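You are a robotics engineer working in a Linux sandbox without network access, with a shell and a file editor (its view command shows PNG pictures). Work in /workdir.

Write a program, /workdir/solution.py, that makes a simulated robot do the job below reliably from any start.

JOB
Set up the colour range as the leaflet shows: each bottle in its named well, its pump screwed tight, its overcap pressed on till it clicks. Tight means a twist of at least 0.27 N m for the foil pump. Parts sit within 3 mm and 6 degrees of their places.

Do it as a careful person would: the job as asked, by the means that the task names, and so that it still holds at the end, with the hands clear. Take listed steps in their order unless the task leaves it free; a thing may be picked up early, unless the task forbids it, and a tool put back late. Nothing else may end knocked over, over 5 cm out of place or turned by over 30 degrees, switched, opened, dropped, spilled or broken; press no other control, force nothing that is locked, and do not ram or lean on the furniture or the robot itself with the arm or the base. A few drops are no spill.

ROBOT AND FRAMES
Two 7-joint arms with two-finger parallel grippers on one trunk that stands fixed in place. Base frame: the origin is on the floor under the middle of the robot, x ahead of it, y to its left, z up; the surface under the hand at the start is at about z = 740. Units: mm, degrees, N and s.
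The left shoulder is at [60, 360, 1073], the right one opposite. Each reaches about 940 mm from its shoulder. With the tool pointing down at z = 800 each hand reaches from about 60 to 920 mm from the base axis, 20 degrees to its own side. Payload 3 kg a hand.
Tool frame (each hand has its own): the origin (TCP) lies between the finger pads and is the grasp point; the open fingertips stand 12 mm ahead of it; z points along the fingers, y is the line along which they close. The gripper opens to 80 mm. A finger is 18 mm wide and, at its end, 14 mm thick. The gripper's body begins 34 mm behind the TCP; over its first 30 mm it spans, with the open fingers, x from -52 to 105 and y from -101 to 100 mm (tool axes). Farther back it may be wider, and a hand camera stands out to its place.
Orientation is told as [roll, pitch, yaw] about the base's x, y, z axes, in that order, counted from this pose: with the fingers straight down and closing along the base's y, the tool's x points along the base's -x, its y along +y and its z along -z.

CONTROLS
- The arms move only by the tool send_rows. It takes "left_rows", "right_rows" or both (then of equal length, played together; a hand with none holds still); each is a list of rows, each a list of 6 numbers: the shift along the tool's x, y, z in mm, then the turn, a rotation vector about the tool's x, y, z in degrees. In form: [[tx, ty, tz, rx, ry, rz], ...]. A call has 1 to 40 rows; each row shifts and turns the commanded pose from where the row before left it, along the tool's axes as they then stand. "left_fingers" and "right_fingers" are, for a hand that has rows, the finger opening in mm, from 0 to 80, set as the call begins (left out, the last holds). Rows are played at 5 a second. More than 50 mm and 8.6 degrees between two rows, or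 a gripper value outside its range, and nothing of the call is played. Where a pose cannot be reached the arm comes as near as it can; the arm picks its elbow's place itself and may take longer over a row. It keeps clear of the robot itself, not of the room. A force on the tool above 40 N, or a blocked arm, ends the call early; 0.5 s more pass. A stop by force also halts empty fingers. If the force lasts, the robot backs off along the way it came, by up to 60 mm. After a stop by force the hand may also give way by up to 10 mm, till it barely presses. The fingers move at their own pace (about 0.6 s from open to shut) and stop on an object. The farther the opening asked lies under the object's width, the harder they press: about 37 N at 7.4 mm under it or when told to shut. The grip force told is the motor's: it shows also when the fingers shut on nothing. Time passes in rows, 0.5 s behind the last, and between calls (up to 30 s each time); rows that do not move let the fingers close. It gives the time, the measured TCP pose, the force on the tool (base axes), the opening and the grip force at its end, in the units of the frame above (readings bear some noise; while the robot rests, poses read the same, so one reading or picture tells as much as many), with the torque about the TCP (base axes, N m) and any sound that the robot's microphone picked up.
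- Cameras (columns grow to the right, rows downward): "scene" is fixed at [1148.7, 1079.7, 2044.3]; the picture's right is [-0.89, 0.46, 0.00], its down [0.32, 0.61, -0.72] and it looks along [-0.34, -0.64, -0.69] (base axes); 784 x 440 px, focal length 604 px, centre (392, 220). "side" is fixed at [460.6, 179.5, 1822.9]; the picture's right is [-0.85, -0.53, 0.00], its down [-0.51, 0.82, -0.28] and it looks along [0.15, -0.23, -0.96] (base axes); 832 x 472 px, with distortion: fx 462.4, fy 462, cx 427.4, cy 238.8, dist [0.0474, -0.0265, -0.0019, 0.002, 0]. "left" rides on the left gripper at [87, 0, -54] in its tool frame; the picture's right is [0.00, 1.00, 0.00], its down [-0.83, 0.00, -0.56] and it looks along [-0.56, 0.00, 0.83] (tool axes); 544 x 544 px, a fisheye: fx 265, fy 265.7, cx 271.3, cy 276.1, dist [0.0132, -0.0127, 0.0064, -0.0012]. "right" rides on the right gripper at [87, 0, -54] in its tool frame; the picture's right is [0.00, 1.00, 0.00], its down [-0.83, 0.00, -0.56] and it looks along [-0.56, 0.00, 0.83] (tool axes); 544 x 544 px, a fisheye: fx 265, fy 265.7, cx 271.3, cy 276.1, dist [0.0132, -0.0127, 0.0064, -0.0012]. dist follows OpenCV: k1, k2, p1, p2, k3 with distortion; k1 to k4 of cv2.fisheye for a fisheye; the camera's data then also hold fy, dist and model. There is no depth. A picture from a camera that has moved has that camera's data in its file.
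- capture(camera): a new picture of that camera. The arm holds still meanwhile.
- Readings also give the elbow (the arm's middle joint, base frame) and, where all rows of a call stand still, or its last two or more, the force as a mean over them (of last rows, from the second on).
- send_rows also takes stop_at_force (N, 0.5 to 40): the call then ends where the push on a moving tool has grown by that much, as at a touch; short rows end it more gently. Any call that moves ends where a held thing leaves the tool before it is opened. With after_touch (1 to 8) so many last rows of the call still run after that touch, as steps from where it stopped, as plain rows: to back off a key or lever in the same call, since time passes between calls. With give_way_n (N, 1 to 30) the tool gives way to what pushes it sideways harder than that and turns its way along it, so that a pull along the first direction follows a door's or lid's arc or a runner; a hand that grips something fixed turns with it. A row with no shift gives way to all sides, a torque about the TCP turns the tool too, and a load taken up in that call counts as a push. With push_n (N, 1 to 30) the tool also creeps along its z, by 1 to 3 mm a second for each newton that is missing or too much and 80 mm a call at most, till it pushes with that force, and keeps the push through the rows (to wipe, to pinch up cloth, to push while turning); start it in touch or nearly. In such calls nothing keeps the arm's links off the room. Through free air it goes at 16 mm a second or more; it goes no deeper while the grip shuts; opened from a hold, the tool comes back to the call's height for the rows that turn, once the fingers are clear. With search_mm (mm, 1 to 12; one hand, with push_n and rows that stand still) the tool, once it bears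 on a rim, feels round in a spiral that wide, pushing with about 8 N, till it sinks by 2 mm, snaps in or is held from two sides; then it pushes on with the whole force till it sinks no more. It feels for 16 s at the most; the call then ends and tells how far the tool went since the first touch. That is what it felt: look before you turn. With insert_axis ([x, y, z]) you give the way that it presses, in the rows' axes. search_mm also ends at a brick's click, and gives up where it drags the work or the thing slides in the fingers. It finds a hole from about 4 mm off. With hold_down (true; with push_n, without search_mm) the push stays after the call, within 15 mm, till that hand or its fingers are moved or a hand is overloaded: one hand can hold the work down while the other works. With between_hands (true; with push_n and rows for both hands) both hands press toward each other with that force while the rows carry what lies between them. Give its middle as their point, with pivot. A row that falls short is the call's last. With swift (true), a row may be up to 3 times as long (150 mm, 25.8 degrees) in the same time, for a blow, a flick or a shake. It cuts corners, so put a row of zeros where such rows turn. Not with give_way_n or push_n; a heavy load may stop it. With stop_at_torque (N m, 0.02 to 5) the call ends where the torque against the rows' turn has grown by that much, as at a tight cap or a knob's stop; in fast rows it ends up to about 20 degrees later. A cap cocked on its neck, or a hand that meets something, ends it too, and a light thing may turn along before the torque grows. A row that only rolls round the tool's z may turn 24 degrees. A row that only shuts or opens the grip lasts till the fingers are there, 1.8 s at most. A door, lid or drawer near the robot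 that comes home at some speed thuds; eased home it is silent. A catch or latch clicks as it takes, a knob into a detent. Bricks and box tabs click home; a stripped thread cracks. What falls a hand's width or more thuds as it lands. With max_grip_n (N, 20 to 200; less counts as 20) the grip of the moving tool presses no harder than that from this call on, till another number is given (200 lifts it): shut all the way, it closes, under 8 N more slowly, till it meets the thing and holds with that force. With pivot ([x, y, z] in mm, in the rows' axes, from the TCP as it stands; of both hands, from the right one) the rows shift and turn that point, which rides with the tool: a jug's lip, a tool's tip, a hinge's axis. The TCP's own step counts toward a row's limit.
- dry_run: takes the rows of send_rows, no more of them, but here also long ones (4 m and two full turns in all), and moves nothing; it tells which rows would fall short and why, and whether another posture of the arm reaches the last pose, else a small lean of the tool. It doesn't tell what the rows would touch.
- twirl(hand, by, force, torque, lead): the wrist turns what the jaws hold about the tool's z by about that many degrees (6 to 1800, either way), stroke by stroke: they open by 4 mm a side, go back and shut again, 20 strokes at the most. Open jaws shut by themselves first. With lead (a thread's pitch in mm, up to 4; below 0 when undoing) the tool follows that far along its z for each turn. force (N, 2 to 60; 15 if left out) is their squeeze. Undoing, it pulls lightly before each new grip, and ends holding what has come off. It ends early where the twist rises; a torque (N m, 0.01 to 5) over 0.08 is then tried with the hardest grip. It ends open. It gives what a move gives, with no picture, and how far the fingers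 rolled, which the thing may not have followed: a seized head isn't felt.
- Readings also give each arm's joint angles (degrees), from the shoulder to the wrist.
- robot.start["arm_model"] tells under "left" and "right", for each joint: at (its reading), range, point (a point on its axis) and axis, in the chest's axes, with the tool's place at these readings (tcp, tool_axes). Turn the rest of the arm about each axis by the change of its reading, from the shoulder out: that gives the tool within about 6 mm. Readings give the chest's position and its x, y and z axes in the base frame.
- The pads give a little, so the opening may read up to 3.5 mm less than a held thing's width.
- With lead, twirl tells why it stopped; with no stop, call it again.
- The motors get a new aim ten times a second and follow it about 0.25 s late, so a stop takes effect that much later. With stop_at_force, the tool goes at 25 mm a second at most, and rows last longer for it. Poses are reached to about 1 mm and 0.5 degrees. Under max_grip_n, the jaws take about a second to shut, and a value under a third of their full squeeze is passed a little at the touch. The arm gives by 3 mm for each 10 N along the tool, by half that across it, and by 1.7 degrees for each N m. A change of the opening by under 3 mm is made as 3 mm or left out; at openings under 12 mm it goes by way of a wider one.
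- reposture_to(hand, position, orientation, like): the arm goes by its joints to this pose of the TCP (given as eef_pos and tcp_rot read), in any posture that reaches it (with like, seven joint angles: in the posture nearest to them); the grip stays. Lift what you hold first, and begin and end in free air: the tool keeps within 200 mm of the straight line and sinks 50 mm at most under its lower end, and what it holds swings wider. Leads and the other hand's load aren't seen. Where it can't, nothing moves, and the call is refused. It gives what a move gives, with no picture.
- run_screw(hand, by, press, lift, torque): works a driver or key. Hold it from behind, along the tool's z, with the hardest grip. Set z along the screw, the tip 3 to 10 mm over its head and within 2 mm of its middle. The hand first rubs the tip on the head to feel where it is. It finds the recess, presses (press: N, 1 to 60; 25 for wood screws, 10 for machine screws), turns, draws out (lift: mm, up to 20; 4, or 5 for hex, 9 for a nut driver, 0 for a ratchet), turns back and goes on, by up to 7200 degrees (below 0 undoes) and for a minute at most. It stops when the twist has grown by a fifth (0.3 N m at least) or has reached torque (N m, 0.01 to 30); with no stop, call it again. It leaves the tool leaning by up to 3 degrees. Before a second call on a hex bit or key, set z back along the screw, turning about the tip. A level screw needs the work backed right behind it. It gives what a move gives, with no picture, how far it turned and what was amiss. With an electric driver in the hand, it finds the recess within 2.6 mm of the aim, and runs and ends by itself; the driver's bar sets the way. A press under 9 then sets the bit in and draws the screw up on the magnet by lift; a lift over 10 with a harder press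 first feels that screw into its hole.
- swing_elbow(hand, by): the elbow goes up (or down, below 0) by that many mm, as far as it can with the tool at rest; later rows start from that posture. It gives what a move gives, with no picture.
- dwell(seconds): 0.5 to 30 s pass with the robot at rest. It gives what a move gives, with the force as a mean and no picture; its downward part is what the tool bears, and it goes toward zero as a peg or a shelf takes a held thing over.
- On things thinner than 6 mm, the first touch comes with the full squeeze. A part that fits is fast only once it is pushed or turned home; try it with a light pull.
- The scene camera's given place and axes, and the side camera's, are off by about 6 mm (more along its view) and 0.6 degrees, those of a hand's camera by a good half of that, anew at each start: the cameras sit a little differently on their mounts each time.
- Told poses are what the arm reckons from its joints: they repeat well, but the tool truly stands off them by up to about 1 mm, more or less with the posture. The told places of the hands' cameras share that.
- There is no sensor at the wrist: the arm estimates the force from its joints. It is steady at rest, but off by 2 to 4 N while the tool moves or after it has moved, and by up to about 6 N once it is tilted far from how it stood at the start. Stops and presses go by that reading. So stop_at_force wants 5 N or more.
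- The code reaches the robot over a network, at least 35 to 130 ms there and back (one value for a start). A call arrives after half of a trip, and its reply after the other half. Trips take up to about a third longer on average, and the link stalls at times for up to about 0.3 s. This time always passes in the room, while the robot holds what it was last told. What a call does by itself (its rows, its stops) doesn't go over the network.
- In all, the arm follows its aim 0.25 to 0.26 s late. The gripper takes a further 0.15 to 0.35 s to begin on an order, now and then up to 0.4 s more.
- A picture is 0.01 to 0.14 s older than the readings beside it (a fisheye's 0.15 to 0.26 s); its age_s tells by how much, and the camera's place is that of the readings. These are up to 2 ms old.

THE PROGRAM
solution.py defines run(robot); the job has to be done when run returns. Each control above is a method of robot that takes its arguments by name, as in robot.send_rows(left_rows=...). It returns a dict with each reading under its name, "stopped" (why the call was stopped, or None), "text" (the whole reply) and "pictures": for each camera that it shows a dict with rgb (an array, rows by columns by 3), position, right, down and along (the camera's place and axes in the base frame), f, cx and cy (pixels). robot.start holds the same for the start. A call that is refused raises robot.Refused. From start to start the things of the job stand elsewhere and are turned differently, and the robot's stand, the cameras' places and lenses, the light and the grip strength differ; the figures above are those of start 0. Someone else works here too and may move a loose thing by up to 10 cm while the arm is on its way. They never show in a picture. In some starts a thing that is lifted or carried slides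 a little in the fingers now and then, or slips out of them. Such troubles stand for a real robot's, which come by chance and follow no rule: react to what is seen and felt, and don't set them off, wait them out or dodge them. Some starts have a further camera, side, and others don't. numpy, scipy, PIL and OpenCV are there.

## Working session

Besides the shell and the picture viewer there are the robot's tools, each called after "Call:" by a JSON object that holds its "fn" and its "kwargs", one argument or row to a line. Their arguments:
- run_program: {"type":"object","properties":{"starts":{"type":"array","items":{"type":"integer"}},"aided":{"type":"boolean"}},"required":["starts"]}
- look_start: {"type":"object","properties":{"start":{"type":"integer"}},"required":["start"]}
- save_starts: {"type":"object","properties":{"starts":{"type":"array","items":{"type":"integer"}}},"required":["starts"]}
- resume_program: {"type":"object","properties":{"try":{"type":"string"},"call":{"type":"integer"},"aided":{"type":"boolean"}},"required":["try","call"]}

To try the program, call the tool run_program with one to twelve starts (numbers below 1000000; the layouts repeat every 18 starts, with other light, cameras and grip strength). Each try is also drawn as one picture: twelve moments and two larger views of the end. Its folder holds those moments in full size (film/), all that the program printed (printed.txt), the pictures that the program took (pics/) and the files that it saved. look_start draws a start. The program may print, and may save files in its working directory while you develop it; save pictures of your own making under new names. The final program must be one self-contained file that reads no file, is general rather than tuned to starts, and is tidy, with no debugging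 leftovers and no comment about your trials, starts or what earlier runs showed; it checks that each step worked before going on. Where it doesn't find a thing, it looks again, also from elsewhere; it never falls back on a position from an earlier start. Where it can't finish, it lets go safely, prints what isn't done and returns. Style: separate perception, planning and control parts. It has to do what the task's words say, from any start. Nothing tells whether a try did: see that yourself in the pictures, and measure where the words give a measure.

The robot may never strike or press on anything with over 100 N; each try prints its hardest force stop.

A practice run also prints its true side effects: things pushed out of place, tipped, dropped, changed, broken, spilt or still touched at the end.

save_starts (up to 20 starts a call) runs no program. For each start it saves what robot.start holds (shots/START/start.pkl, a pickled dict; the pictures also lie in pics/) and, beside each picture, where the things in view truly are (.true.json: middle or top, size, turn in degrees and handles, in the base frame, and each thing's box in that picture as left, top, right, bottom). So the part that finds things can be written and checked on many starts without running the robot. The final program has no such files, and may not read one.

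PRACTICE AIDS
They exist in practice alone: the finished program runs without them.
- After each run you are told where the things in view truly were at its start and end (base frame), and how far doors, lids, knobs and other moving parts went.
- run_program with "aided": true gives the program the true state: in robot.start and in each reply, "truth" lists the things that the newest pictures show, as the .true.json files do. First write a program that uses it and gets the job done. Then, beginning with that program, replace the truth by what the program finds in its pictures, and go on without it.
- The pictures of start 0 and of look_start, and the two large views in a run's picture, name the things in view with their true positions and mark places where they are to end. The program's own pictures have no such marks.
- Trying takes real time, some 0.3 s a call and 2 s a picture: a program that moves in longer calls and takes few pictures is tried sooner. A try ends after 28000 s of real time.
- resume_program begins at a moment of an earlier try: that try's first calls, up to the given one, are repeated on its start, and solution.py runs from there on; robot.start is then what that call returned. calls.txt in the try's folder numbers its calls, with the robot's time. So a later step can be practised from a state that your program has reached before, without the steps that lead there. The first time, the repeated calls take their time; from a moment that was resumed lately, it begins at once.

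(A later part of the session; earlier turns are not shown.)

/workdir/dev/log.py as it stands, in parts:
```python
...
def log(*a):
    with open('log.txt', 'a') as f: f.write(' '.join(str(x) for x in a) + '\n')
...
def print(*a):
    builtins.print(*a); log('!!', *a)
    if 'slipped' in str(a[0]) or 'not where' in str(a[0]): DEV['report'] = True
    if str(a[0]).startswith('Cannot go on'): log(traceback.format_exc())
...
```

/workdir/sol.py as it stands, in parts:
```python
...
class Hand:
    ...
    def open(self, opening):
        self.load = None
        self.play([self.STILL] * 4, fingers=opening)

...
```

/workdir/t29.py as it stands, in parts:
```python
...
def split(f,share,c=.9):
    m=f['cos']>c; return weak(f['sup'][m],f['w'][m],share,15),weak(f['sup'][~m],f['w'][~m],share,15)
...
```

```bash
cd /workdir; for s in 101 103 104 106 107 108 109 111; do echo == $s; grep -nE "force on|blocked|above 40" runs/033_start$s/log.txt | sed -E 's/ t [0-9.]+//; s/ r \[[^]]*\]//; s/pump \[.*\] (yaw|bottle)//' | cut -c1-200 | head -7; done; for s in 102 104 106 108 109 111; do echo == $s; grep -nE "!!" runs/033_start$s/log.txt | cut -c1-170; done
```

```text
== 101
112:   120 l 7 {'force': 7.0} p [605.2, 98.3, 877.3] q7 20 F [0.3, -0.3, 0.6] Tz 0.1 w 22.6 g 29.5 true-err [-0.2, 0.3, -0.4] tilt 0 yaw 81.0 ["stopped in row 7 (left hand): the force on the tool chan
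141:   146 l 7 {'force': 7.0} p [604.4, 33.4, 877.0] q7 -3 F [0.7, 1.1, 0.5] Tz 0.16 w 22.6 g 30.2 true-err [0.5, 0.6, 0.6] tilt 0 yaw -170.0 ["stopped in row 7 (left hand): the force on the tool chan
232:   228 l 7 {'force': 7.0} p [605.3, -157.6, 877.0] q7 -6 F [-0.5, -0.1, 0.8] Tz 0.14 w 22.6 g 30.3 true-err [0.3, -0.1, 0.8] tilt 0 yaw -25.0 ["stopped in row 7 (left hand): the force on the tool 
263:   255 l 27 {'force': 7.0} p [605.0, 97.3, 899.3] q7 3 F [0.8, 0.5, 0.6] Tz 0.0 w 26.6 g 29.6 true-err [-0.3, 0.3, -0.3] tilt 0 yaw -60.0 ["stopped in row 26 (left hand): the force on the tool cha
264:   256 l 4 {'force': 7.0} p [604.7, 97.7, 899.3] q7 3 F [0.6, -0.4, 2.3] Tz -0.03 w 26.6 g 29.4 true-err [0.4, 0.7, -0.3] tilt 0 yaw -60.0 ["stopped in row 2 (left hand): the force on the tool cha
268:   259 l 4 {'force': 7.0} p [603.4, 97.1, 889.1] q7 -71 F [0.4, -0.1, 1.4] Tz 0.1 w 26.6 g 29.7 true-err [-0.7, 0.2, 0.5] tilt 1 yaw -140.0 ["stopped in row 4 (left hand): the force on the tool ch
350:   336 l 27 {'force': 7.0} p [604.4, 33.3, 898.6] q7 -29 F [-0.2, 0.9, 1.6] Tz 0.15 w 26.0 g 27.1 true-err [0.5, 0.2, -0.5] tilt 0 yaw -90.0 ["stopped in row 26 (left hand): the force on the tool 
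== 103
125:   133 l 7 {'force': 7.0} p [604.6, -65.9, 877.2] q7 -64 F [-0.1, 1.3, -0.6] Tz -0.09 w 22.5 g 33.5 true-err [-0.6, -1.2, 0.5] tilt 0 yaw -48.0 ["stopped in row 7 (left hand): the force on the too
155:   160 l 7 {'force': 7.0} p [604.9, -130.4, 877.2] q7 -87 F [-0.5, 0.7, -0.8] Tz -0.15 w 22.3 g 33.0 true-err [-1.0, -1.2, 0.4] tilt 0 yaw -116.0 ["stopped in row 7 (left hand): the force on the t
216:   216 r 7 {'force': 7.0} p [605.4, -257.3, 877.2] q7 84 F [0.5, -0.2, 0.6] Tz 0.05 w 22.4 g 33.1 true-err [1.5, 0.1, 0.6] tilt 0 yaw 52.0 ["stopped in row 7 (right hand): the force on the tool ch
247:   243 r 27 {'force': 7.0} p [608.3, -2.8, 899.7] q7 -67 F [0.3, 0.2, 1.0] Tz 0.23 w 26.6 g 32.2 true-err [1.2, 0.2, -0.4] tilt 0 yaw -105.0 ["stopped in row 26 (right hand): the force on the tool
248:   244 r 4 {'force': 7.0} p [607.8, -2.9, 899.7] q7 -67 F [0.2, 0.0, 0.6] Tz 0.24 w 26.6 g 32.3 true-err [0.8, 0.3, -0.4] tilt 0 yaw -105.0 ["stopped in row 3 (right hand): the force on the tool c
345:   334 r 27 {'force': 7.0} p [607.1, -64.5, 899.4] q7 -89 F [0.2, -0.2, 1.6] Tz 0.13 w 26.6 g 31.8 true-err [0.3, 1.0, -0.7] tilt 0 yaw -90.0 ["stopped in row 25 (right hand): the force on the too
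346:   335 r 4 {'force': 7.0} p [607.1, -63.8, 899.7] q7 -89 F [-0.4, -0.6, 1.7] Tz -0.06 w 26.6 g 32.4 true-err [0.3, 0.7, -0.4] tilt 0 yaw -90.0 ["stopped in row 3 (right hand): the force on the too
== 104
118:   128 l 5 {'force': 7.0} p [434.0, 214.8, 766.0] q7 -20 F [-0.4, -0.2, 0.7] Tz -0.04 w 27.3 g 18.8 true-err [0.5, -0.1, -0.0] tilt 90 yaw -127.0 ["stopped in row 5 (left hand): the force on the t
144:   153 l 7 {'force': 7.0} p [605.0, 98.3, 877.3] q7 65 F [1.2, 0.6, -0.4] Tz 0.18 w 22.3 g 30.9 true-err [0.8, 0.4, -0.6] tilt 1 yaw 156.0 ["stopped in row 7 (left hand): the force on the tool cha
173:   179 l 7 {'force': 7.0} p [605.5, 34.0, 878.4] q7 -48 F [-0.4, -0.4, 2.0] Tz 0.02 w 21.4 g 30.5 true-err [0.6, -0.4, 0.7] tilt 0 yaw 78.0 ["stopped in row 7 (left hand): the force on the tool ch
264:   262 l 5 {'force': 7.0} p [518.8, 278.6, 767.4] q7 -42 F [-0.4, 1.5, 1.5] Tz 0.07 w 36.3 g 18.0 true-err [-0.1, -0.1, 0.2] tilt 90 yaw 180.0 ["stopped in row 5 (left hand): the force on the tool
291:   288 l 7 {'force': 7.0} p [606.3, -157.6, 880.4] q7 -104 F [0.4, -0.8, -2.0] Tz 0.03 w 21.7 g 29.9 true-err [1.3, 0.6, -0.2] tilt 1 yaw 3.0 ["stopped in row 7 (left hand): the force on the tool 
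322:   315 l 27 {'force': 7.0} p [604.6, 98.1, 900.6] q7 -36 F [0.0, 0.2, 0.9] Tz 0.03 w 26.4 g 29.2 true-err [0.6, 1.1, -0.0] tilt 1 yaw -71.0 ["stopped in row 26 (left hand): the force on the tool c
323:   316 l 4 {'force': 7.0} p [605.3, 99.2, 900.5] q7 -36 F [-0.5, 0.0, 1.9] Tz 0.01 w 26.4 g 29.1 true-err [0.6, 1.0, -0.1] tilt 1 yaw -71.0 ["stopped in row 3 (left hand): the force on the tool ch
== 106
107:   117 l 7 {'force': 7.0} p [654.1, 98.3, 876.5] q7 76 F [0.4, -0.8, 1.2] Tz 0.13 w 21.8 g 38.0 true-err [0.1, 0.0, 0.6] tilt 0 yaw 60.0 ["stopped in row 7 (left hand): the force on the tool chang
137:   145 r 7 {'force': 7.0} p [654.8, 34.0, 876.9] q7 -68 F [0.1, 2.0, 0.7] Tz 0.01 w 22.4 g 38.8 true-err [-0.4, 0.3, 0.6] tilt 0 yaw -36.0 ["stopped in row 7 (right hand): the force on the tool ch
166:   171 r 7 {'force': 7.0} p [654.6, -29.2, 876.7] q7 -31 F [-0.3, -1.3, 0.9] Tz -0.09 w 22.1 g 39.0 true-err [0.5, 0.6, 0.5] tilt 0 yaw 140.0 ["stopped in row 7 (right hand): the force on the tool
196:   199 l 7 {'force': 7.0} p [654.5, -93.8, 876.5] q7 -15 F [0.3, -0.3, 2.2] Tz -0.04 w 22.4 g 38.5 true-err [-0.9, 0.5, 0.4] tilt 0 yaw 54.0 ["stopped in row 7 (left hand): the force on the tool c
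225:   224 l 5 {'force': 7.0} p [628.8, 218.0, 769.0] q7 -89 F [1.0, -0.6, 1.7] Tz 0.07 w 36.0 g 17.8 true-err [-0.4, -0.0, 0.7] tilt 90 yaw 0.0 ["stopped in row 5 (left hand): the force on the tool c
283:   277 l 27 {'force': 7.0} p [653.9, 98.3, 889.9] q7 -80 F [1.6, -0.8, 1.4] Tz 0.19 w 26.5 g 37.5 true-err [-0.2, 0.7, 0.5] tilt 0 yaw -60.0 ["stopped in row 27 (left hand): the force on the tool 
453:   436 r 27 {'force': 7.0} p [654.8, -29.2, 900.3] q7 51 F [-1.2, 0.4, 0.4] Tz -0.01 w 25.8 g 38.3 true-err [-0.3, -0.1, 0.1] tilt 1 yaw -30.0 ["stopped in row 26 (right hand): the force on the to
== 107
102:   110 r 7 {'force': 7.0} p [554.6, -2.5, 876.5] q7 -22 F [0.0, 1.1, 0.8] Tz -0.05 w 22.3 g 32.4 true-err [-0.5, -0.6, 0.5] tilt 0 yaw -111.0 ["stopped in row 7 (right hand): the force on the tool
162:   165 l 7 {'force': 7.0} p [554.8, -130.3, 877.7] q7 -73 F [0.2, 0.5, -0.4] Tz 0.13 w 22.1 g 32.4 true-err [-0.5, -0.9, 0.6] tilt 0 yaw 145.0 ["stopped in row 7 (left hand): the force on the tool
222:   220 r 7 {'force': 7.0} p [555.5, -258.6, 876.7] q7 72 F [0.6, 0.8, 0.1] Tz -0.06 w 22.6 g 32.8 true-err [-0.3, 0.1, 0.4] tilt 0 yaw 63.0 ["stopped in row 7 (right hand): the force on the tool c
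253:   247 r 27 {'force': 7.0} p [555.3, -2.5, 900.0] q7 87 F [-0.1, 1.4, 0.2] Tz -0.04 w 25.9 g 31.4 true-err [0.2, -0.6, -0.4] tilt 0 yaw -60.0 ["stopped in row 26 (right hand): the force on the too
254:   248 r 4 {'force': 7.0} p [554.6, -2.5, 899.1] q7 87 F [-0.8, -0.7, -0.3] Tz -0.06 w 25.9 g 32.7 true-err [0.6, -0.6, -0.3] tilt 0 yaw -60.0 ["stopped in row 2 (right hand): the force on the too
360:   348 r 27 {'force': 7.0} p [554.5, -66.6, 899.5] q7 84 F [-0.9, 1.5, 2.3] Tz -0.13 w 26.6 g 32.1 true-err [0.5, -0.6, -0.3] tilt 0 yaw -45.0 ["stopped in row 26 (right hand): the force on the to
361:   349 r 4 {'force': 7.0} p [554.7, -67.9, 899.3] q7 83 F [0.4, 0.3, 0.8] Tz -0.12 w 26.6 g 32.1 true-err [-0.3, -0.9, -0.5] tilt 0 yaw -45.0 ["stopped in row 3 (right hand): the force on the tool
== 108
110:   120 l 5 {'force': 7.0} p [579.3, 333.8, 765.2] q7 -89 F [0.5, -0.2, 0.0] Tz 0.14 w 22.0 g 17.6 true-err [0.3, -1.5, 0.2] tilt 90 yaw 20.0 ["stopped in row 5 (left hand): the force on the tool c
135:   144 l 7 {'force': 7.0} p [754.1, 98.1, 877.0] q7 70 F [0.4, 0.8, -0.9] Tz 0.17 w 22.0 g 37.8 true-err [0.5, -0.5, 0.2] tilt 0 yaw -33.0 ["stopped in row 7 (left hand): the force on the tool cha
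226:   227 r 7 {'force': 7.0} p [755.5, -94.1, 878.6] q7 -5 F [0.2, -0.6, 0.9] Tz 0.03 w 21.7 g 36.5 true-err [0.2, -0.4, 0.3] tilt 0 yaw 157.0 ["stopped in row 7 (right hand): the force on the tool c
288:   283 l 27 {'force': 7.0} p [756.1, 98.8, 899.4] q7 13 F [0.5, 1.4, 0.3] Tz -0.1 w 25.8 g 37.1 true-err [-0.3, -1.3, -0.3] tilt 0 yaw -45.0 ["stopped in row 26 (left hand): the force on the tool 
289:   284 l 4 {'force': 7.0} p [756.1, 98.7, 899.4] q7 13 F [0.2, 1.2, 0.5] Tz -0.07 w 25.8 g 37.4 true-err [-0.2, -1.4, -0.3] tilt 0 yaw -45.0 ["stopped in row 3 (left hand): the force on the tool c
299:   292 l 5 {'force': 7.0} p [756.9, 96.2, 899.4] q7 -31 F [2.0, 0.3, 0.9] Tz 0.03 w 25.8 g 37.7 true-err [-0.6, -1.7, -0.3] tilt 0 yaw -85.0 ["stopped in row 3 (left hand): the force on the tool c
300:   293 l 4 {'force': 7.0} p [756.8, 96.4, 899.4] q7 -31 F [1.8, 0.4, 0.6] Tz 0.04 w 25.8 g 37.3 true-err [-0.4, -1.4, -0.3] tilt 0 yaw -85.0 ["stopped in row 3 (left hand): the force on the tool c
== 109
198:   200 r 7 {'force': 7.0} p [754.4, -193.2, 879.7] q7 -74 F [0.6, -0.9, 1.9] Tz 0.2 w 21.8 g 33.9 true-err [-0.5, 0.4, 0.6] tilt 0 yaw -94.0 ["stopped in row 7 (right hand): the force on the tool 
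229:   228 l 5 {'force': 7.0} p [579.8, -28.9, 870.3] q7 -56 F [0.2, -1.3, 1.7] Tz -0.06 w 21.3 g 34.4 true-err [-0.4, 0.0, -0.2] tilt 1 yaw -118.0 ["stopped in row 5 (left hand): the force on the too
258:   255 r 7 {'force': 7.0} p [754.6, -257.7, 877.1] q7 -59 F [-1.0, -0.4, 1.2] Tz 0.06 w 22.5 g 34.8 true-err [-0.2, -0.4, 0.4] tilt 0 yaw -133.0 ["stopped in row 7 (right hand): the force on the t
289:   282 r 27 {'force': 7.0} p [753.9, -1.5, 900.1] q7 16 F [-0.7, -0.4, 0.6] Tz -0.01 w 26.6 g 33.8 true-err [-0.7, 0.6, -0.1] tilt 0 yaw -15.0 ["stopped in row 26 (right hand): the force on the to
290:   283 r 4 {'force': 7.0} p [753.7, -1.9, 899.6] q7 16 F [0.8, -0.2, 0.3] Tz -0.07 w 26.6 g 34.3 true-err [-0.6, 0.2, 0.4] tilt 1 yaw -15.0 ["stopped in row 3 (right hand): the force on the tool c
382:   369 r 27 {'force': 7.0} p [753.7, -64.2, 900.3] q7 37 F [0.7, -0.4, -0.3] Tz 0.16 w 26.6 g 34.2 true-err [0.0, 0.6, -0.1] tilt 0 yaw -15.0 ["stopped in row 26 (right hand): the force on the too
383:   370 r 4 {'force': 7.0} p [754.0, -64.5, 899.3] q7 37 F [0.6, -0.3, -1.0] Tz 0.19 w 26.6 g 34.2 true-err [-0.6, 0.4, -0.1] tilt 0 yaw -15.0 ["stopped in row 3 (right hand): the force on the tool
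== 111
125:   134 r 7 {'force': 7.0} p [605.3, -65.8, 877.0] q7 -75 F [-2.0, -0.4, 2.8] Tz -0.06 w 22.1 g 44.0 true-err [-0.0, -0.6, 0.6] tilt 0 yaw -63.0 ["stopped in row 7 (right hand): the force on the to
154:   160 r 7 {'force': 7.0} p [605.1, -129.3, 876.7] q7 76 F [-1.0, -1.8, 2.6] Tz 0.04 w 22.5 g 43.9 true-err [0.1, -0.4, 0.3] tilt 0 yaw -176.0 ["stopped in row 7 (right hand): the force on the too
183:   186 r 7 {'force': 7.0} p [605.4, -194.2, 876.8] q7 70 F [-0.2, -0.5, 2.3] Tz -0.15 w 22.4 g 43.7 true-err [0.3, -1.0, 0.3] tilt 0 yaw -36.0 ["stopped in row 7 (right hand): the force on the too
287:   280 r 27 {'force': 7.0} p [606.0, -2.9, 889.6] q7 6 F [-0.8, -0.7, 1.9] Tz -0.09 w 26.5 g 41.9 true-err [0.3, -0.7, 0.2] tilt 0 yaw -120.0 ["stopped in row 27 (right hand): the force on the too
369:   357 r 27 {'force': 7.0} p [605.5, -64.7, 888.8] q7 -73 F [0.8, -0.4, 2.3] Tz -0.22 w 26.5 g 42.3 true-err [0.4, -0.8, 0.3] tilt 0 yaw -45.0 ["stopped in row 27 (right hand): the force on the to
452:   435 r 27 {'force': 7.0} p [607.6, -129.4, 900.4] q7 -98 F [-0.6, 1.3, 1.1] Tz -0.16 w 26.5 g 41.9 true-err [-0.2, -0.4, -0.3] tilt 0 yaw -30.0 ["stopped in row 26 (right hand): the force on the
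453:   436 r 4 {'force': 7.0} p [606.7, -129.1, 900.4] q7 -98 F [0.4, 0.6, 1.7] Tz -0.04 w 26.5 g 42.2 true-err [-0.1, -1.0, -0.3] tilt 0 yaw -30.0 ["stopped in row 3 (right hand): the force on the to
== 102
856:!! the overcap slipped out of the left hand; trying anew
891:!! found overcap@[622.3, 296.9, 761.5]ax[0.45, 0.89, 0.0] local [-32.6, 327.1, -13.5] true-err [0.3, -0.1, 0.5] tilt 90 yaw 153.0
1040:!! The colour range is set up.
== 104
977:!! the overcap slipped out of the left hand; trying anew
1012:!! found overcap@[451.8, 32.7, 761.5]ax[0.9, 0.43, 0.0] local [-153.3, 62.6, -13.5] true-err [0.8, 0.7, -0.5] tilt 90 yaw -64.0
1150:!! The colour range is set up.
== 106
1060:!! the overcap is not where it was; trying anew
1090:!! found overcap@[732.5, 137.7, 761.5]ax[0.97, 0.26, 0.0] local [78.7, 167.2, -13.5] true-err [-0.5, -0.3, -0.5] tilt 90 yaw -76.0
1174:!! The colour range is set up.
== 108
809:!! the overcap is not where it was; trying anew
884:!! UNFOUND pump overcap [547.0, 181.0, 761.0] local [-207.4, 211.3, -14.0] tilt 88 yaw -180.0 [750.0, 773.0]
985:!! found overcap@[546.1, 181.3, 761.5]ax[1.0, -0.1, 0.0] local [-208.3, 211.6, -13.5] true-err [-0.9, 0.3, 0.5] tilt 88 yaw -180.0
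1116:!! the overcap slipped out of the left hand; trying anew
1165:!! found overcap@[667.7, 304.6, 761.5]ax[0.28, 0.96, 0.0] local [-86.5, 334.7, -13.5] true-err [-0.3, -1.4, -0.5] tilt 90 yaw 163.0
1340:!! The colour range is set up.
== 109
736:!! the overcap is not where it was; trying anew
770:!! found overcap@[820.2, 149.1, 761.5]ax[1.0, -0.08, 0.0] local [66.8, 278.3, -13.5] true-err [-1.8, 0.1, -0.5] tilt 90 yaw -95.0
1190:!! The colour range is set up.
== 111
197:!! the clear bottle is not where it was; trying anew
227:!! found bottle@[643.9, 299.3, 812.5]ax[0.0, 0.0, 1.0] local [39.3, 429.1, 37.5] true-err [-0.1, 0.3, 0.5] tilt 0 yaw -171.0
1054:!! The colour range is set up.
```

```bash
cd /workdir; sed -n 188,198p runs/033_start111/log.txt | grep -E "refit|>|pic" | cut -c1-170; grep -nE "refit.*bottle.*\[64" runs/033_start111/log.txt | cut -c1-150; echo; grep -nE "!!" -B2 runs/033_start110/log.txt | grep -E "refit|!!" | cut -c1-170 | head -30; for s in 101 103 104 106 107 108 109 111; do echo == $s; grep -E "stopped in" runs/033_start$s/log.txt | grep -v "'force': 7\|torque" | sed -E 's/ t [0-9.]+//; s/ r \[[^]]*\]//; s/ (pump|true-err) \[.*(yaw|rel) [-0-9.]+//' | cut -c1-170 | head -3; done
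```

```text
> stand_bottle clear
>> pick T(clear bottle@[644.1, 299.4, 812.5]ax[0.0, 0.0, 1.0] -> [605.4, -257.8, 820.5] left phi 15 cost 1.1)
   pic 41 left
   refit clear bottle@[644.1, 299.2, 812.5]ax[0.0, 0.0, 1.0] moved [0.0, -0.3, 0.0] q 0.10 proof 0.11 true-err [0.1, 0.2, 0.5] tilt 0 yaw -171.0
> search_near clear bottle@[644.1, 299.4, 812.5]ax[0.0, 0.0, 1.0]
196:   refit clear bottle@[644.1, 299.2, 812.5]ax[0.0, 0.0, 1.0] moved [0.0, -0.3, 0.0] q 0.10 proof 0.11 true-err [0.1, 0.2, 0.5] tilt 0 yaw -171.0
226:   refit bottle@[643.9, 299.3, 812.5]ax[0.0, 0.0, 1.0] moved [0.0, 0.0, 0.0] q 0.15 proof 0.15 true-err [-0.1, 0.3, 0.5] tilt 0 yaw -171.0
233:   refit clear bottle@[645.7, 300.6, 812.5]ax[0.0, 0.0, 1.0] moved [1.8, 1.2, 0.0] q 0.12 proof 0.13 true-err [1.7, 1.6, 0.5] tilt 0 yaw -171.0
236:   refit clear bottle@[644.0, 298.9, 812.5]ax[0.0, 0.0, 1.0] moved [-1.5, -1.5, 0.0] q 0.15 proof 0.17 true-err [0.0, -0.1, 0.5] tilt 0 yaw -171.0

813-   refit overcap@[543.4, 244.8, 756.5]ax[-0.92, 0.03, -0.38] moved [-5.4, 0.9, 0.0] q 0.09 proof 0.08 true-err [-3.6, 0.8, -4.5] tilt 88 yaw -180.0
814:!! the overcap is not where it was; trying anew
848-   refit overcap@[544.0, 244.3, 756.5]ax[0.92, -0.03, 0.38] moved [-6.9, 1.0, 0.0] q 0.14 proof 0.14 true-err [-3.0, 0.3, -4.5] tilt 88 yaw -180.0
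849-   refit overcap@[548.4, 243.8, 756.5]ax[-0.92, 0.03, -0.38] moved [-2.5, 0.6, 0.0] q 0.15 proof 0.16 true-err [1.4, -0.2, -4.5] tilt 88 yaw -180.0
850:!! found overcap@[548.4, 243.8, 756.5]ax[-0.92, 0.03, -0.38] local [-205.9, 273.7, -18.5] true-err [1.4, -0.2, -4.5] tilt 88 yaw -180.0
876-   refit overcap@[543.2, 244.5, 756.5]ax[-0.92, 0.04, -0.38] moved [-5.2, 0.7, 0.0] q 0.06 proof 0.00 true-err [-3.8, 0.5, -4.5] tilt 88 yaw -180.0
877:!! the overcap is not where it was; trying anew
927-   refit overcap@[549.4, 243.7, 756.5]ax[0.92, -0.06, 0.38] moved [-1.1, 0.6, 0.0] q 0.14 proof 0.14 true-err [2.4, -0.3, -4.5] tilt 88 yaw -180.0
928-   refit overcap@[549.3, 243.7, 756.5]ax[-0.92, 0.08, -0.38] moved [-1.3, 0.6, 0.0] q 0.15 proof 0.16 true-err [2.3, -0.3, -4.5] tilt 88 yaw -180.0
929:!! found overcap@[549.3, 243.7, 756.5]ax[-0.92, 0.08, -0.38] local [-205.1, 273.6, -18.5] true-err [2.3, -0.3, -4.5] tilt 88 yaw -180.0
942-   refit overcap@[542.9, 244.4, 756.5]ax[-0.92, 0.04, -0.38] moved [-6.3, 0.7, 0.0] q 0.09 proof 0.09 true-err [-4.1, 0.4, -4.5] tilt 88 yaw -180.0
943:!! the overcap is not where it was; trying anew
996-   refit overcap@[548.8, 243.9, 756.5]ax[0.92, -0.06, 0.38] moved [-1.9, 0.6, 0.0] q 0.14 proof 0.15 true-err [1.8, -0.1, -4.5] tilt 88 yaw -180.0
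997-   refit overcap@[548.8, 243.9, 756.5]ax[-0.92, 0.06, -0.38] moved [-1.9, 0.6, 0.0] q 0.16 proof 0.17 true-err [1.8, -0.1, -4.5] tilt 88 yaw -180.0
998:!! found overcap@[548.8, 243.9, 756.5]ax[-0.92, 0.06, -0.38] local [-205.6, 273.7, -18.5] true-err [1.8, -0.1, -4.5] tilt 88 yaw -180.0
1011-   refit overcap@[542.8, 244.5, 756.5]ax[-0.92, 0.04, -0.38] moved [-6.0, 0.7, 0.0] q 0.10 proof 0.10 true-err [-4.2, 0.5, -4.5] tilt 88 yaw -180.0
1012:!! the overcap is not where it was; trying anew
1059-   refit overcap@[548.1, 243.6, 756.5]ax[0.92, -0.02, 0.38] moved [-2.6, 0.3, 0.0] q 0.13 proof 0.14 true-err [1.1, -0.4, -4.5] tilt 88 yaw -180.0
1060-   refit overcap@[548.8, 243.9, 756.5]ax[-0.92, 0.06, -0.38] moved [-1.9, 0.6, 0.0] q 0.15 proof 0.16 true-err [1.8, -0.1, -4.5] tilt 88 yaw -180.0
1061:!! found overcap@[548.8, 243.9, 756.5]ax[-0.92, 0.06, -0.38] local [-205.6, 273.8, -18.5] true-err [1.8, -0.1, -4.5] tilt 88 yaw -180.0
1074-   refit overcap@[543.0, 244.6, 756.5]ax[-0.92, 0.05, -0.38] moved [-5.7, 0.7, 0.0] q 0.09 proof 0.08 true-err [-4.0, 0.6, -4.5] tilt 88 yaw -180.0
1075:!! the overcap is not where it was; trying anew
1171-   refit overcap@[730.7, 399.9, 764.0]ax[0.0, 0.0, 1.0] moved [6.5, -0.7, 0.0] q -0.03 proof 0.00 true-err [-53.3, 130.9, 3.0] tilt 90 yaw 94.0
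1172:!! UNFOUND pump overcap [547.0, 244.0, 761.0] local [-207.4, 273.9, -14.0] tilt 88 yaw -180.0 [750.0, 773.0]
1411-   refit overcap@[545.1, 244.6, 761.5]ax[-1.0, 0.05, 0.0] moved [-7.8, 0.3, 0.0] q 0.27 proof 0.30 true-err [-1.9, 0.6, 0.5] tilt 88 yaw -180.0
1412-   refit overcap@[546.1, 244.3, 761.5]ax[1.0, -0.05, 0.0] moved [-6.9, 0.0, 0.0] q 0.25 proof 0.29 true-err [-0.9, 0.3, 0.5] tilt 88 yaw -180.0
1413:!! found overcap@[545.1, 244.6, 761.5]ax[-1.0, 0.05, 0.0] local [-209.2, 274.5, -13.5] true-err [-1.9, 0.6, 0.5] tilt 88 yaw -180.0
1674:!! The colour range is set up.
== 101
   561 r 5  p [605.6, -93.3, 883.1] q7 -142 F [-0.7, 0.5, 1.3] Tz -0.05 w 26.0 g 28.9 ['stopped in row 5 (right hand): the force on the tool passed its limit at 40 N (the
== 103
   453 r 10  p [605.3, -131.1, 886.1] q7 67 F [1.4, 1.4, 3.3] Tz 0.04 w 26.5 g 32.1 ['stopped in row 10 (right hand): the force on the tool passed its limit at 40 N (the 
   480 r 10  p [606.5, -130.2, 885.0] q7 59 F [1.9, -0.7, 4.4] Tz 0.16 w 26.0 g 32.7 ['stopped in row 10 (right hand): the force on the tool passed its limit at 40 N (the
   571 r 10  p [605.3, -194.6, 883.8] q7 82 F [0.9, -0.2, 3.9] Tz 0.09 w 26.0 g 32.0 ['stopped in row 10 (right hand): the force on the tool passed its limit at 40 N (the
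== 104
   614 r 3  p [607.7, -92.0, 883.3] q7 -161 F [-0.6, 1.3, 3.9] Tz 0.11 w 26.4 g 30.2 ['stopped in row 3 (right hand): the force on the tool passed its limit at 45 N (the 
   918 l 32  p [477.0, -2.6, 793.1] q7 -85 F [-1.4, -0.2, 0.4] Tz -0.15 w 0.0 g 0.1 ['stopped in row 16 (left hand): the held thing left the tool; the commanded pose is n
== 106
   553 r 2  p [656.9, -91.4, 889.5] q7 -168 F [1.2, 0.7, 2.0] Tz -0.21 w 25.8 g 37.8 ['stopped in row 1 (right hand): the force on the tool passed its limit at 44 N (the 
== 107
   528 r 10  p [555.2, -195.7, 885.7] q7 48 F [-1.3, 1.6, 4.3] Tz -0.14 w 26.6 g 32.3 ['stopped in row 9 (right hand): the force on the tool passed its limit at 40 N (the
   542 r 10  p [553.9, -195.4, 883.3] q7 57 F [-1.2, 0.1, 3.9] Tz -0.2 w 26.6 g 32.3 ['stopped in row 10 (right hand): the force on the tool passed its limit at 41 N (the
   554 r 10  p [555.5, -195.6, 883.0] q7 68 F [-2.1, -0.7, 6.4] Tz -0.18 w 26.6 g 33.2 ['stopped in row 10 (right hand): the force on the tool passed its limit at 40 N (t
== 108
   685 r 8  p [756.5, -158.1, 883.7] q7 -113 F [2.2, -0.6, 4.8] Tz 0.03 w 25.8 g 35.0 ['stopped in row 3 (right hand): the force on the tool passed its limit at 40 N (the
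   687 r 3  p [755.8, -156.5, 883.5] q7 -113 F [1.7, 0.3, 3.5] Tz -0.09 w 25.8 g 35.4 ['stopped in row 2 (right hand): the force on the tool passed its limit at 40 N (the
   1072 l 39  p [670.3, 252.9, 792.0] q7 57 F [0.2, -0.3, 0.1] Tz 0.03 w 8.4 g 0.1 ['stopped in row 8 (left hand): the held thing left the tool; the commanded pose is now
== 109
   639 r 10  p [755.0, -258.9, 886.0] q7 76 F [0.1, 1.2, 5.4] Tz 0.0 w 26.0 g 33.7 ['stopped in row 10 (right hand): the force on the tool passed its limit at 40 N (the r
   669 r 10  p [753.6, -258.8, 881.9] q7 82 F [0.1, 0.7, 5.3] Tz 0.11 w 26.6 g 35.0 ['stopped in row 10 (right hand): the force on the tool passed its limit at 40 N (the 
== 111
   457 r 10  p [606.5, -130.9, 886.7] q7 78 F [-0.5, -1.9, 3.6] Tz -0.27 w 25.9 g 42.6 ['stopped in row 10 (right hand): the force on the tool passed its limit at 40 N (t
   469 r 10  p [607.6, -130.4, 885.1] q7 82 F [-1.8, -0.8, 5.8] Tz -0.34 w 25.9 g 42.7 ['stopped in row 10 (right hand): the force on the tool passed its limit at 40 N (t
   482 r 10  p [606.5, -129.6, 885.6] q7 -19 F [-0.2, -1.7, 7.4] Tz -0.17 w 25.9 g 42.1 ['stopped in row 3 (right hand): the force on the tool passed its limit at 40 N (t
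```

```bash
cd /workdir; cat > t41.py <<'E'
import glob,re,numpy as np,sys,collections
np.set_printoptions(precision=2,suppress=True,linewidth=200)
D=collections.defaultdict(list)
for f in sorted(sum((glob.glob(f'runs/{b}_start*/log.txt') for b in sys.argv[1:]),[])):
    ctx=''
    for l in open(f):
        if l.startswith('>'): ctx=l.split()[1]
        m=re.match(r'   refit (.*?)@.*q ([-\d.]+) proof ([\d.]+) true-err (\[.*?\])',l)
        if m:
            e=np.linalg.norm(eval(m.group(4))); name=m.group(1) if 'clear' in m.group(1) else m.group(1).split()[-1]
            D[ctx,name,'true' if e<5 else 'false' if e>15 else 'mid'].append((float(m.group(2)),float(m.group(3))))
        m=re.match(r'   stack (\w+) (\d) .* q ([-\d.]+)',l)
        if m: D['stack '+ctx,('clear' if m.group(1)=='clear' else 'other')+m.group(2),'true'].append((float(m.group(3)),0))
        m=re.match(r'   find (\w+) (\w+) (\d+) (.*)',l)
        if m and ctx=='survey':
            for i,(p,q) in enumerate(eval(m.group(4))): D['find',m.group(1)+m.group(2),str(i)].append((q,q))
for k in sorted(D):
    a=np.array(D[k]); s=np.sort(a[:,1 if k[0] in('inspect','survey') else 0])
    if k[0]=='find' and k[2] not in '345': continue
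    print(k,len(a),s[:6] if k[2] in ('true','3','4') else s[::-1][:6])
E
python t41.py 032 033
```

```text
('find', 'bottleFalse', '3') 25 [0.15 0.21 0.22 0.24 0.27 0.29]
('find', 'bottleFalse', '4') 25 [0. 0. 0. 0. 0. 0.]
('find', 'bottleFalse', '5') 25 [0.05 0.03 0.03 0.02 0.01 0.01]
('find', 'overcapTrue', '3') 12 [0.17 0.25 0.26 0.3  0.31 0.31]
('find', 'overcapTrue', '4') 12 [0.04 0.04 0.05 0.06 0.12 0.21]
('find', 'overcapTrue', '5') 12 [0.06 0.05 0.05 0.04 0.02 0.02]
('fit_cap', 'overcap', 'false') 2 [0.05 0.04]
('inspect', 'bottle', 'false') 1 [0.]
('inspect', 'bottle', 'mid') 3 [0.08 0.05 0.04]
('inspect', 'bottle', 'true') 18 [0.13 0.15 0.15 0.16 0.22 0.23]
('inspect', 'overcap', 'false') 47 [0.1  0.1  0.09 0.09 0.09 0.08]
('inspect', 'overcap', 'mid') 10 [0.18 0.16 0.16 0.14 0.14 0.14]
('inspect', 'overcap', 'true') 24 [0.12 0.14 0.15 0.15 0.16 0.16]
('inspect', 'pump', 'true') 56 [0.08 0.13 0.14 0.15 0.15 0.15]
('orient', 'overcap', 'false') 1 [0.07]
('orient', 'overcap', 'mid') 6 [0.1  0.09 0.09 0.09 0.09 0.06]
('orient', 'overcap', 'true') 89 [0.21 0.22 0.22 0.23 0.23 0.24]
('pick', 'bottle', 'true') 166 [0.16 0.2  0.2  0.21 0.21 0.22]
('pick', 'clear bottle', 'true') 43 [0.1  0.11 0.12 0.12 0.14 0.15]
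('pick', 'overcap', 'false') 1 [-0.04]
('pick', 'overcap', 'mid') 1 [0.26]
('pick', 'overcap', 'true') 166 [0.13 0.14 0.17 0.17 0.17 0.18]
('pick', 'pump', 'true') 142 [0.15 0.15 0.16 0.16 0.16 0.17]
('search_near', 'overcap', 'false') 8 [0.07 0.07 0.07 0.06 0.06 0.06]
('search_near', 'overcap', 'true') 15 [0.24 0.32 0.33 0.33 0.34 0.34]
('stack insert', 'clear1', 'true') 13 [0.02 0.02 0.05 0.06 0.06 0.1 ]
('stack insert', 'clear2', 'true') 12 [0.   0.05 0.11 0.11 0.14 0.15]
('stack insert', 'other1', 'true') 49 [0.15 0.17 0.17 0.17 0.17 0.18]
('stack insert', 'other2', 'true') 48 [0.   0.   0.09 0.1  0.14 0.15]
('stack let_stand', 'clear1', 'true') 17 [0.05 0.09 0.1  0.13 0.13 0.13]
('stack let_stand', 'clear2', 'true') 12 [0.11 0.16 0.17 0.17 0.21 0.22]
('stack let_stand', 'clear3', 'true') 13 [0.1  0.1  0.12 0.12 0.15 0.17]
('stack let_stand', 'other1', 'true') 69 [0.14 0.18 0.18 0.19 0.19 0.21]
('stack let_stand', 'other2', 'true') 48 [0.11 0.11 0.12 0.14 0.15 0.15]
('stack let_stand', 'other3', 'true') 50 [0.09 0.1  0.11 0.11 0.12 0.13]
('stack screw', 'clear2', 'true') 12 [0.24 0.25 0.26 0.26 0.28 0.29]
('stack screw', 'other2', 'true') 48 [0.17 0.19 0.2  0.2  0.2  0.2 ]
('stack work_in', 'clear1', 'true') 1 [0.23]
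('stack work_in', 'other1', 'true') 9 [0.16 0.2  0.2  0.2  0.21 0.25]
('survey', 'pump', 'true') 74 [0.09 0.13 0.13 0.13 0.13 0.14]
```

```bash
cd /workdir; awk '/^>> screw blue/{f=1} f&&/^> fit_pump/{exit} f' runs/033_start111/log.txt | sed -E 's/ t [0-9.]+//; s/ r \[[^]]*\]//; s/ p \[[-0-9.]+, [-0-9.]+,/ z/; s/pump \[[^]]*\] bottle \[[^]]*\]//; s/\(right hand\): the//; s/ w .* g / g /' | tail -32 | cut -c1-190
```

```text
   499 r 1  z 884.7] q7 -20 F [3.3, 0.0, 3.1] Tz -0.21 g 42.7  yaw 179.0 tilt 0 rel 127.0 
   500 r 4 {'fingers': 41.0} z 884.4] q7 -20 F [0.7, -0.4, 1.7] Tz -0.19 g 0.1  yaw 179.0 tilt 0 rel 127.0 
   501 r 9  z 884.4] q7 -179 F [-0.3, -0.4, 0.3] Tz -0.05 g 0.0  yaw 179.0 tilt 0 rel 127.0 
   502 r 1  z 887.4] q7 -178 F [-0.3, 0.7, -0.8] Tz -0.13 g 0.0  yaw 179.0 tilt 0 rel 127.0 
   503 r 2 {'force': 7.0} z 886.2] q7 -178 F [-0.4, 0.8, 0.2] Tz -0.16 g 0.1  yaw 179.0 tilt 0 rel 127.0 
   504 r 4 {'n': 20.0, 'fingers': 0.0} z 886.1] q7 -178 F [-0.5, 0.8, 0.3] Tz -0.16 g 16.5  yaw 179.0 tilt 0 rel 127.0 
   505 r 4 {'n': 200.0, 'fingers': 0.0} z 886.1] q7 -178 F [-0.6, 0.9, 0.3] Tz -0.17 g 41.8  yaw 179.0 tilt 0 rel 127.0 
   506 r 4  z 885.6] q7 -178 F [-3.3, -0.2, 17.2] Tz -0.27 g 42.4  yaw 179.0 tilt 1 rel 127.0 
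   507 r 4  z 885.3] q7 -178 F [-2.9, -1.1, 30.2] Tz -0.19 g 42.4  yaw 179.0 tilt 1 rel 127.0 
   508 r 2  z 885.4] q7 -178 F [-1.5, 0.2, 33.6] Tz -0.23 g 42.4  yaw 179.0 tilt 0 rel 127.0 
   509 r 10  z 883.0] q7 -47 F [-0.4, -0.1, 32.9] Tz -0.08 g 40.2  yaw 49.0 tilt 0 rel 128.0 
   510 r 10  z 883.4] q7 19 F [-0.6, -2.9, 7.1] Tz -0.23 g 39.9  yaw -24.0 tilt 0 rel 128.0 ['stopped in row 7  force on the tool passed its limit at 40 N (the readings are from after the st
   511 r 1  z 883.6] q7 19 F [3.0, -0.6, 1.6] Tz -0.27 g 39.8  yaw -24.0 tilt 0 rel 128.0 
   512 r 4 {'fingers': 41.0} z 882.5] q7 19 F [0.9, -0.8, 1.5] Tz -0.1 g 0.1  yaw -25.0 tilt 0 rel 127.0 
   513 r 11  z 883.0] q7 -174 F [-1.7, 0.8, 0.9] Tz -0.36 g 0.0  yaw -25.0 tilt 0 rel 127.0 
   514 r 1  z 886.0] q7 -174 F [-1.3, -0.1, 0.0] Tz -0.3 g 0.1  yaw -25.0 tilt 0 rel 127.0 
   515 r 2 {'force': 7.0} z 885.0] q7 -174 F [-1.3, -0.1, 0.9] Tz -0.25 g 0.0  yaw -25.0 tilt 0 rel 127.0 
   516 r 4 {'n': 20.0, 'fingers': 0.0} z 885.0] q7 -174 F [-1.2, -0.2, 1.1] Tz -0.3 g 17.3  yaw -25.0 tilt 0 rel 127.0 
   517 r 4 {'n': 200.0, 'fingers': 0.0} z 885.0] q7 -174 F [-1.2, -0.4, 0.9] Tz -0.3 g 42.7  yaw -25.0 tilt 0 rel 127.0 
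   518 r 4  z 884.8] q7 -174 F [-3.7, -1.7, 18.2] Tz -0.37 g 43.1  yaw -25.0 tilt 1 rel 127.0 
   519 r 4  z 884.6] q7 -174 F [-3.9, -0.7, 32.6] Tz -0.33 g 42.9  yaw -25.0 tilt 1 rel 127.0 
   520 r 2  z 884.3] q7 -174 F [-1.7, -0.3, 33.7] Tz -0.35 g 43.6  yaw -25.0 tilt 0 rel 127.0 
   521 r 8 {'torque': 0.3} z 885.1] q7 -172 F [-0.6, -1.5, 4.1] Tz -0.05 g 43.0  yaw -27.0 tilt 0 rel 127.0 ['stopped in row 2  torque grew by the amount asked; the commanded pose is now the
   522 r 4  z 884.5] q7 -172 F [-2.8, -1.3, 19.4] Tz -0.12 g 43.2  yaw -27.0 tilt 1 rel 127.0 
   523 r 3  z 884.3] q7 -172 F [-2.8, -1.3, 33.3] Tz -0.1 g 42.6  yaw -27.0 tilt 1 rel 127.0 
   524 r 2  z 884.4] q7 -172 F [0.6, -0.5, 33.0] Tz -0.12 g 42.7  yaw -27.0 tilt 0 rel 127.0 
   525 r 5  z 884.2] q7 -135 F [-0.2, -2.5, 33.3] Tz -0.23 g 42.4  yaw -66.0 tilt 1 rel 127.0 
   526 r 5  z 884.0] q7 -98 F [-2.0, -1.2, 35.4] Tz 0.07 g 43.0  yaw -105.0 tilt 1 rel 127.0 
   527 r 3  z 884.4] q7 -97 F [-1.9, 0.3, 7.0] Tz 0.05 g 42.6  yaw -106.0 tilt 1 rel 127.0 
   528 r 1  z 884.5] q7 -97 F [-0.3, 0.6, 4.8] Tz 0.02 g 42.8  yaw -106.0 tilt 1 rel 127.0 
   529 r 4 {'fingers': 41.0} z 884.6] q7 -97 F [-1.8, 0.0, 1.0] Tz -0.01 g 0.0  yaw -106.0 tilt 0 rel 127.0 
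   530 r 4  z 928.8] q7 -95 F [-0.1, -0.9, 0.7] Tz -0.08 g 0.0  yaw -106.0 tilt 0 rel 127.0 
```

```bash
cd /workdir; grep -l "stop_at_torque" *.py dev/*.py; ls dev; for f in $(grep -l "stop_at_torque" ex*.py scr*.py dev/*.py); do echo "== $f"; grep -n "stop_at_torque" $f | cut -c1-220; done; grep -l "torque" runs/0[012]*/printed.txt | head -20
```

```text
ex10.py
ex6.py
ex7.py
ex8.py
jobsim.py
sol.py
solution.py
dev/tq.py
drop.py
ins.py
log.py
prof.py
stat.py
survey.py
tq.py
tr.py
== ex10.py
12:        rows([[0,0,0,0,0,6]]*4,stop_at_torque=tq); st('tq%.2f'%tq)
== ex6.py
10:        b.last=robot.send_rows(right_rows=[[0,0,0,0,0,8]]*5+[[0]*6]*1,push_n=28,stop_at_torque=0.5,hold_down=False); b.show('right'); st()
== ex7.py
10:        b.last=robot.send_rows(right_rows=[[0,0,0,0,0,8]]*6+[[0]*6]*2,push_n=28,stop_at_torque=0.6); b.show('right'); z=st()
== ex8.py
13:        b.last=robot.send_rows(right_rows=[[0,0,0,0,0,3]]*12,stop_at_torque=tq); b.show('right','tq %.1f'%tq); st()
== dev/tq.py
15:        a = hand.pose.R; s = hand.roll(angle, 5, stop_at_torque=thr)
runs/002_start0/printed.txt
```

```bash
cd /workdir; cat dev/tq.py; grep -l "TQ\|thr" runs/02*/log.txt runs/02*/printed.txt 2>/dev/null; grep -h "TQ" runs/02*/log.txt runs/02*/printed.txt 2>/dev/null | cut -c1-200 | head -50
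```

```text
def _run(robot):
    link = Link(robot); hand = Hand(link, 'left')
    class J: pass
    J.arms = J; J.hands = {'left': hand}; DEV['job'] = J; DEV['stack'].append('screw')
    def tr():
        p, b = near_truth(hand.pose.p - 55 * UP, PUMP), near_truth(hand.pose.p - 75 * UP, BOTTLE)
        return f"d{hand.pose.p[2]-p['centre'][2]:.1f} rel{(b['yaw']-p['yaw'])%360:.0f} tilt{b['tilt']} F{hand.push:.0f} q7 {np.degrees(hand.joints[6]):.0f}"
    def note(*a):
        with open('notes.txt', 'a') as f: f.write(' '.join(str(x) for x in (*a, tr())) + '\n')
    hand.rest(); idle = hand.push; spot = hand.pose.p.copy(); R0 = hand.pose.R
    def ease():
        hand.shift(hand.pose.p - hand.aim.p, 6.0); hand.pressing = False
    def trial(tag, thr, push, angle=30):
        if push: hand.bear_down(spot, idle + push, 870)
        a = hand.pose.R; s = hand.roll(angle, 5, stop_at_torque=thr)
        note(tag, push, thr, 'FIRED' if s else '-', round(float(angle_between(a[:, 0], hand.pose.R[:, 0]))))
    def regrip(z):
        ease(); hand.open(41); note('opened')
        hand.roll(-(90 - np.degrees(hand.joints[6])), 20); hand.move(Pose(np.r_[spot[:2], z + 2], R0)); hand.sink(np.r_[spot[:2], z]); hand.shut(20., 200.); note('gripped')
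    regrip(889.5)
    for thr in (0.04, 0.08, 0.12, 0.16, 0.2, 0.24, 0.28): trial('running', thr, 32)
    hand.bear_down(spot, idle + 32, 870); hand.roll(np.degrees(hand.joints[6]) + 180, 15, 3.0); note('stroke')
    regrip(887.5)
    for _ in range(2): hand.bear_down(spot, idle + 32, 870); hand.roll(140, 15, 3.0); note('stroke')
    regrip(885.0)
    for thr in (0.3, 0.35, 0.4, 0.45, 0.5, 0.55, 0.3): trial('spin', thr, 32)
    regrip(885.0)
    for push, thr in ((16, 0.15), (16, 0.2), (16, 0.25), (16, 0.3), (24, 0.25), (24, 0.3), (24, 0.35), (24, 0.4)): trial('spin', thr, push)
    ease(); hand.open(41); note('opened'); hand.move(hand.aim.raised(60)); note('left')
    for thr in (0.04, 0.08, 0.12, 0.16, 0.2):
        hand.roll(-40, 20); trial('air', thr, 0)
    hand.move(Pose(np.array([520., 100, 1000]), frame(-UP, heading(180.))), 25)
    for by in (0, 100, -60, -60, 200):
        if by: link.call('swing_elbow', hand='left', by=by)
        note('elbow', by, link.readings['left_elbow'], link.readings['left_joint angles'], link.readings['time'], link.readings['text'][-150:].replace('\n', '/'))
    note('right', link.readings['right_elbow'], link.readings['right_joint angles'])
runs/028_start4/log.txt
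runs/028_start7/log.txt
runs/028_start4/printed.txt
runs/028_start7/printed.txt
```

```bash
cd /workdir; for f in runs/*/notes.txt; do if grep -q "spin" $f; then echo $f; grep -E "^(running|spin|air)" $f | cut -c1-90; fi; done
```

```text
runs/029_start7/notes.txt
running 32 0.04 - 30 d53.6 rel49 tilt0 F34 q7 61
running 32 0.08 - 30 d54.3 rel77 tilt0 F33 q7 33
running 32 0.12 - 30 d54.0 rel106 tilt1 F30 q7 6
running 32 0.16 FIRED 23 d54.1 rel129 tilt1 F4 q7 -16
running 32 0.2 - 30 d53.1 rel157 tilt1 F31 q7 -44
running 32 0.24 - 30 d53.9 rel185 tilt1 F35 q7 -71
running 32 0.28 FIRED 16 d53.3 rel201 tilt1 F7 q7 -86
spin 32 0.3 FIRED 5 d52.8 rel193 tilt0 F3 q7 88
spin 32 0.35 FIRED 3 d52.5 rel193 tilt0 F4 q7 85
spin 32 0.4 FIRED 5 d52.6 rel194 tilt1 F5 q7 81
spin 32 0.45 - 30 d53.1 rel198 tilt0 F34 q7 54
spin 32 0.5 - 30 d52.6 rel198 tilt1 F33 q7 26
spin 32 0.55 - 30 d52.6 rel199 tilt1 F33 q7 -2
spin 32 0.3 FIRED 3 d52.1 rel200 tilt1 F6 q7 -4
spin 16 0.15 FIRED 10 d53.7 rel200 tilt1 F4 q7 85
spin 16 0.2 - 30 d54.0 rel200 tilt1 F16 q7 58
spin 16 0.25 - 30 d53.9 rel200 tilt0 F19 q7 30
spin 16 0.3 - 30 d53.9 rel200 tilt0 F19 q7 3
spin 24 0.25 FIRED 9 d54.1 rel200 tilt0 F5 q7 -6
spin 24 0.3 - 30 d54.0 rel200 tilt1 F23 q7 -33
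spin 24 0.35 FIRED 24 d53.3 rel200 tilt1 F5 q7 -56
spin 24 0.4 FIRED 4 d53.2 rel200 tilt1 F6 q7 -60
air 0 0.04 - 31 d112.3 rel200 tilt0 F-0 q7 -52
air 0 0.08 FIRED 18 d112.7 rel200 tilt0 F0 q7 -30
air 0 0.12 - 30 d112.1 rel200 tilt0 F1 q7 -21
air 0 0.16 - 30 d112.4 rel200 tilt0 F-0 q7 -11
air 0 0.2 - 30 d112.7 rel200 tilt0 F2 q7 -2
```

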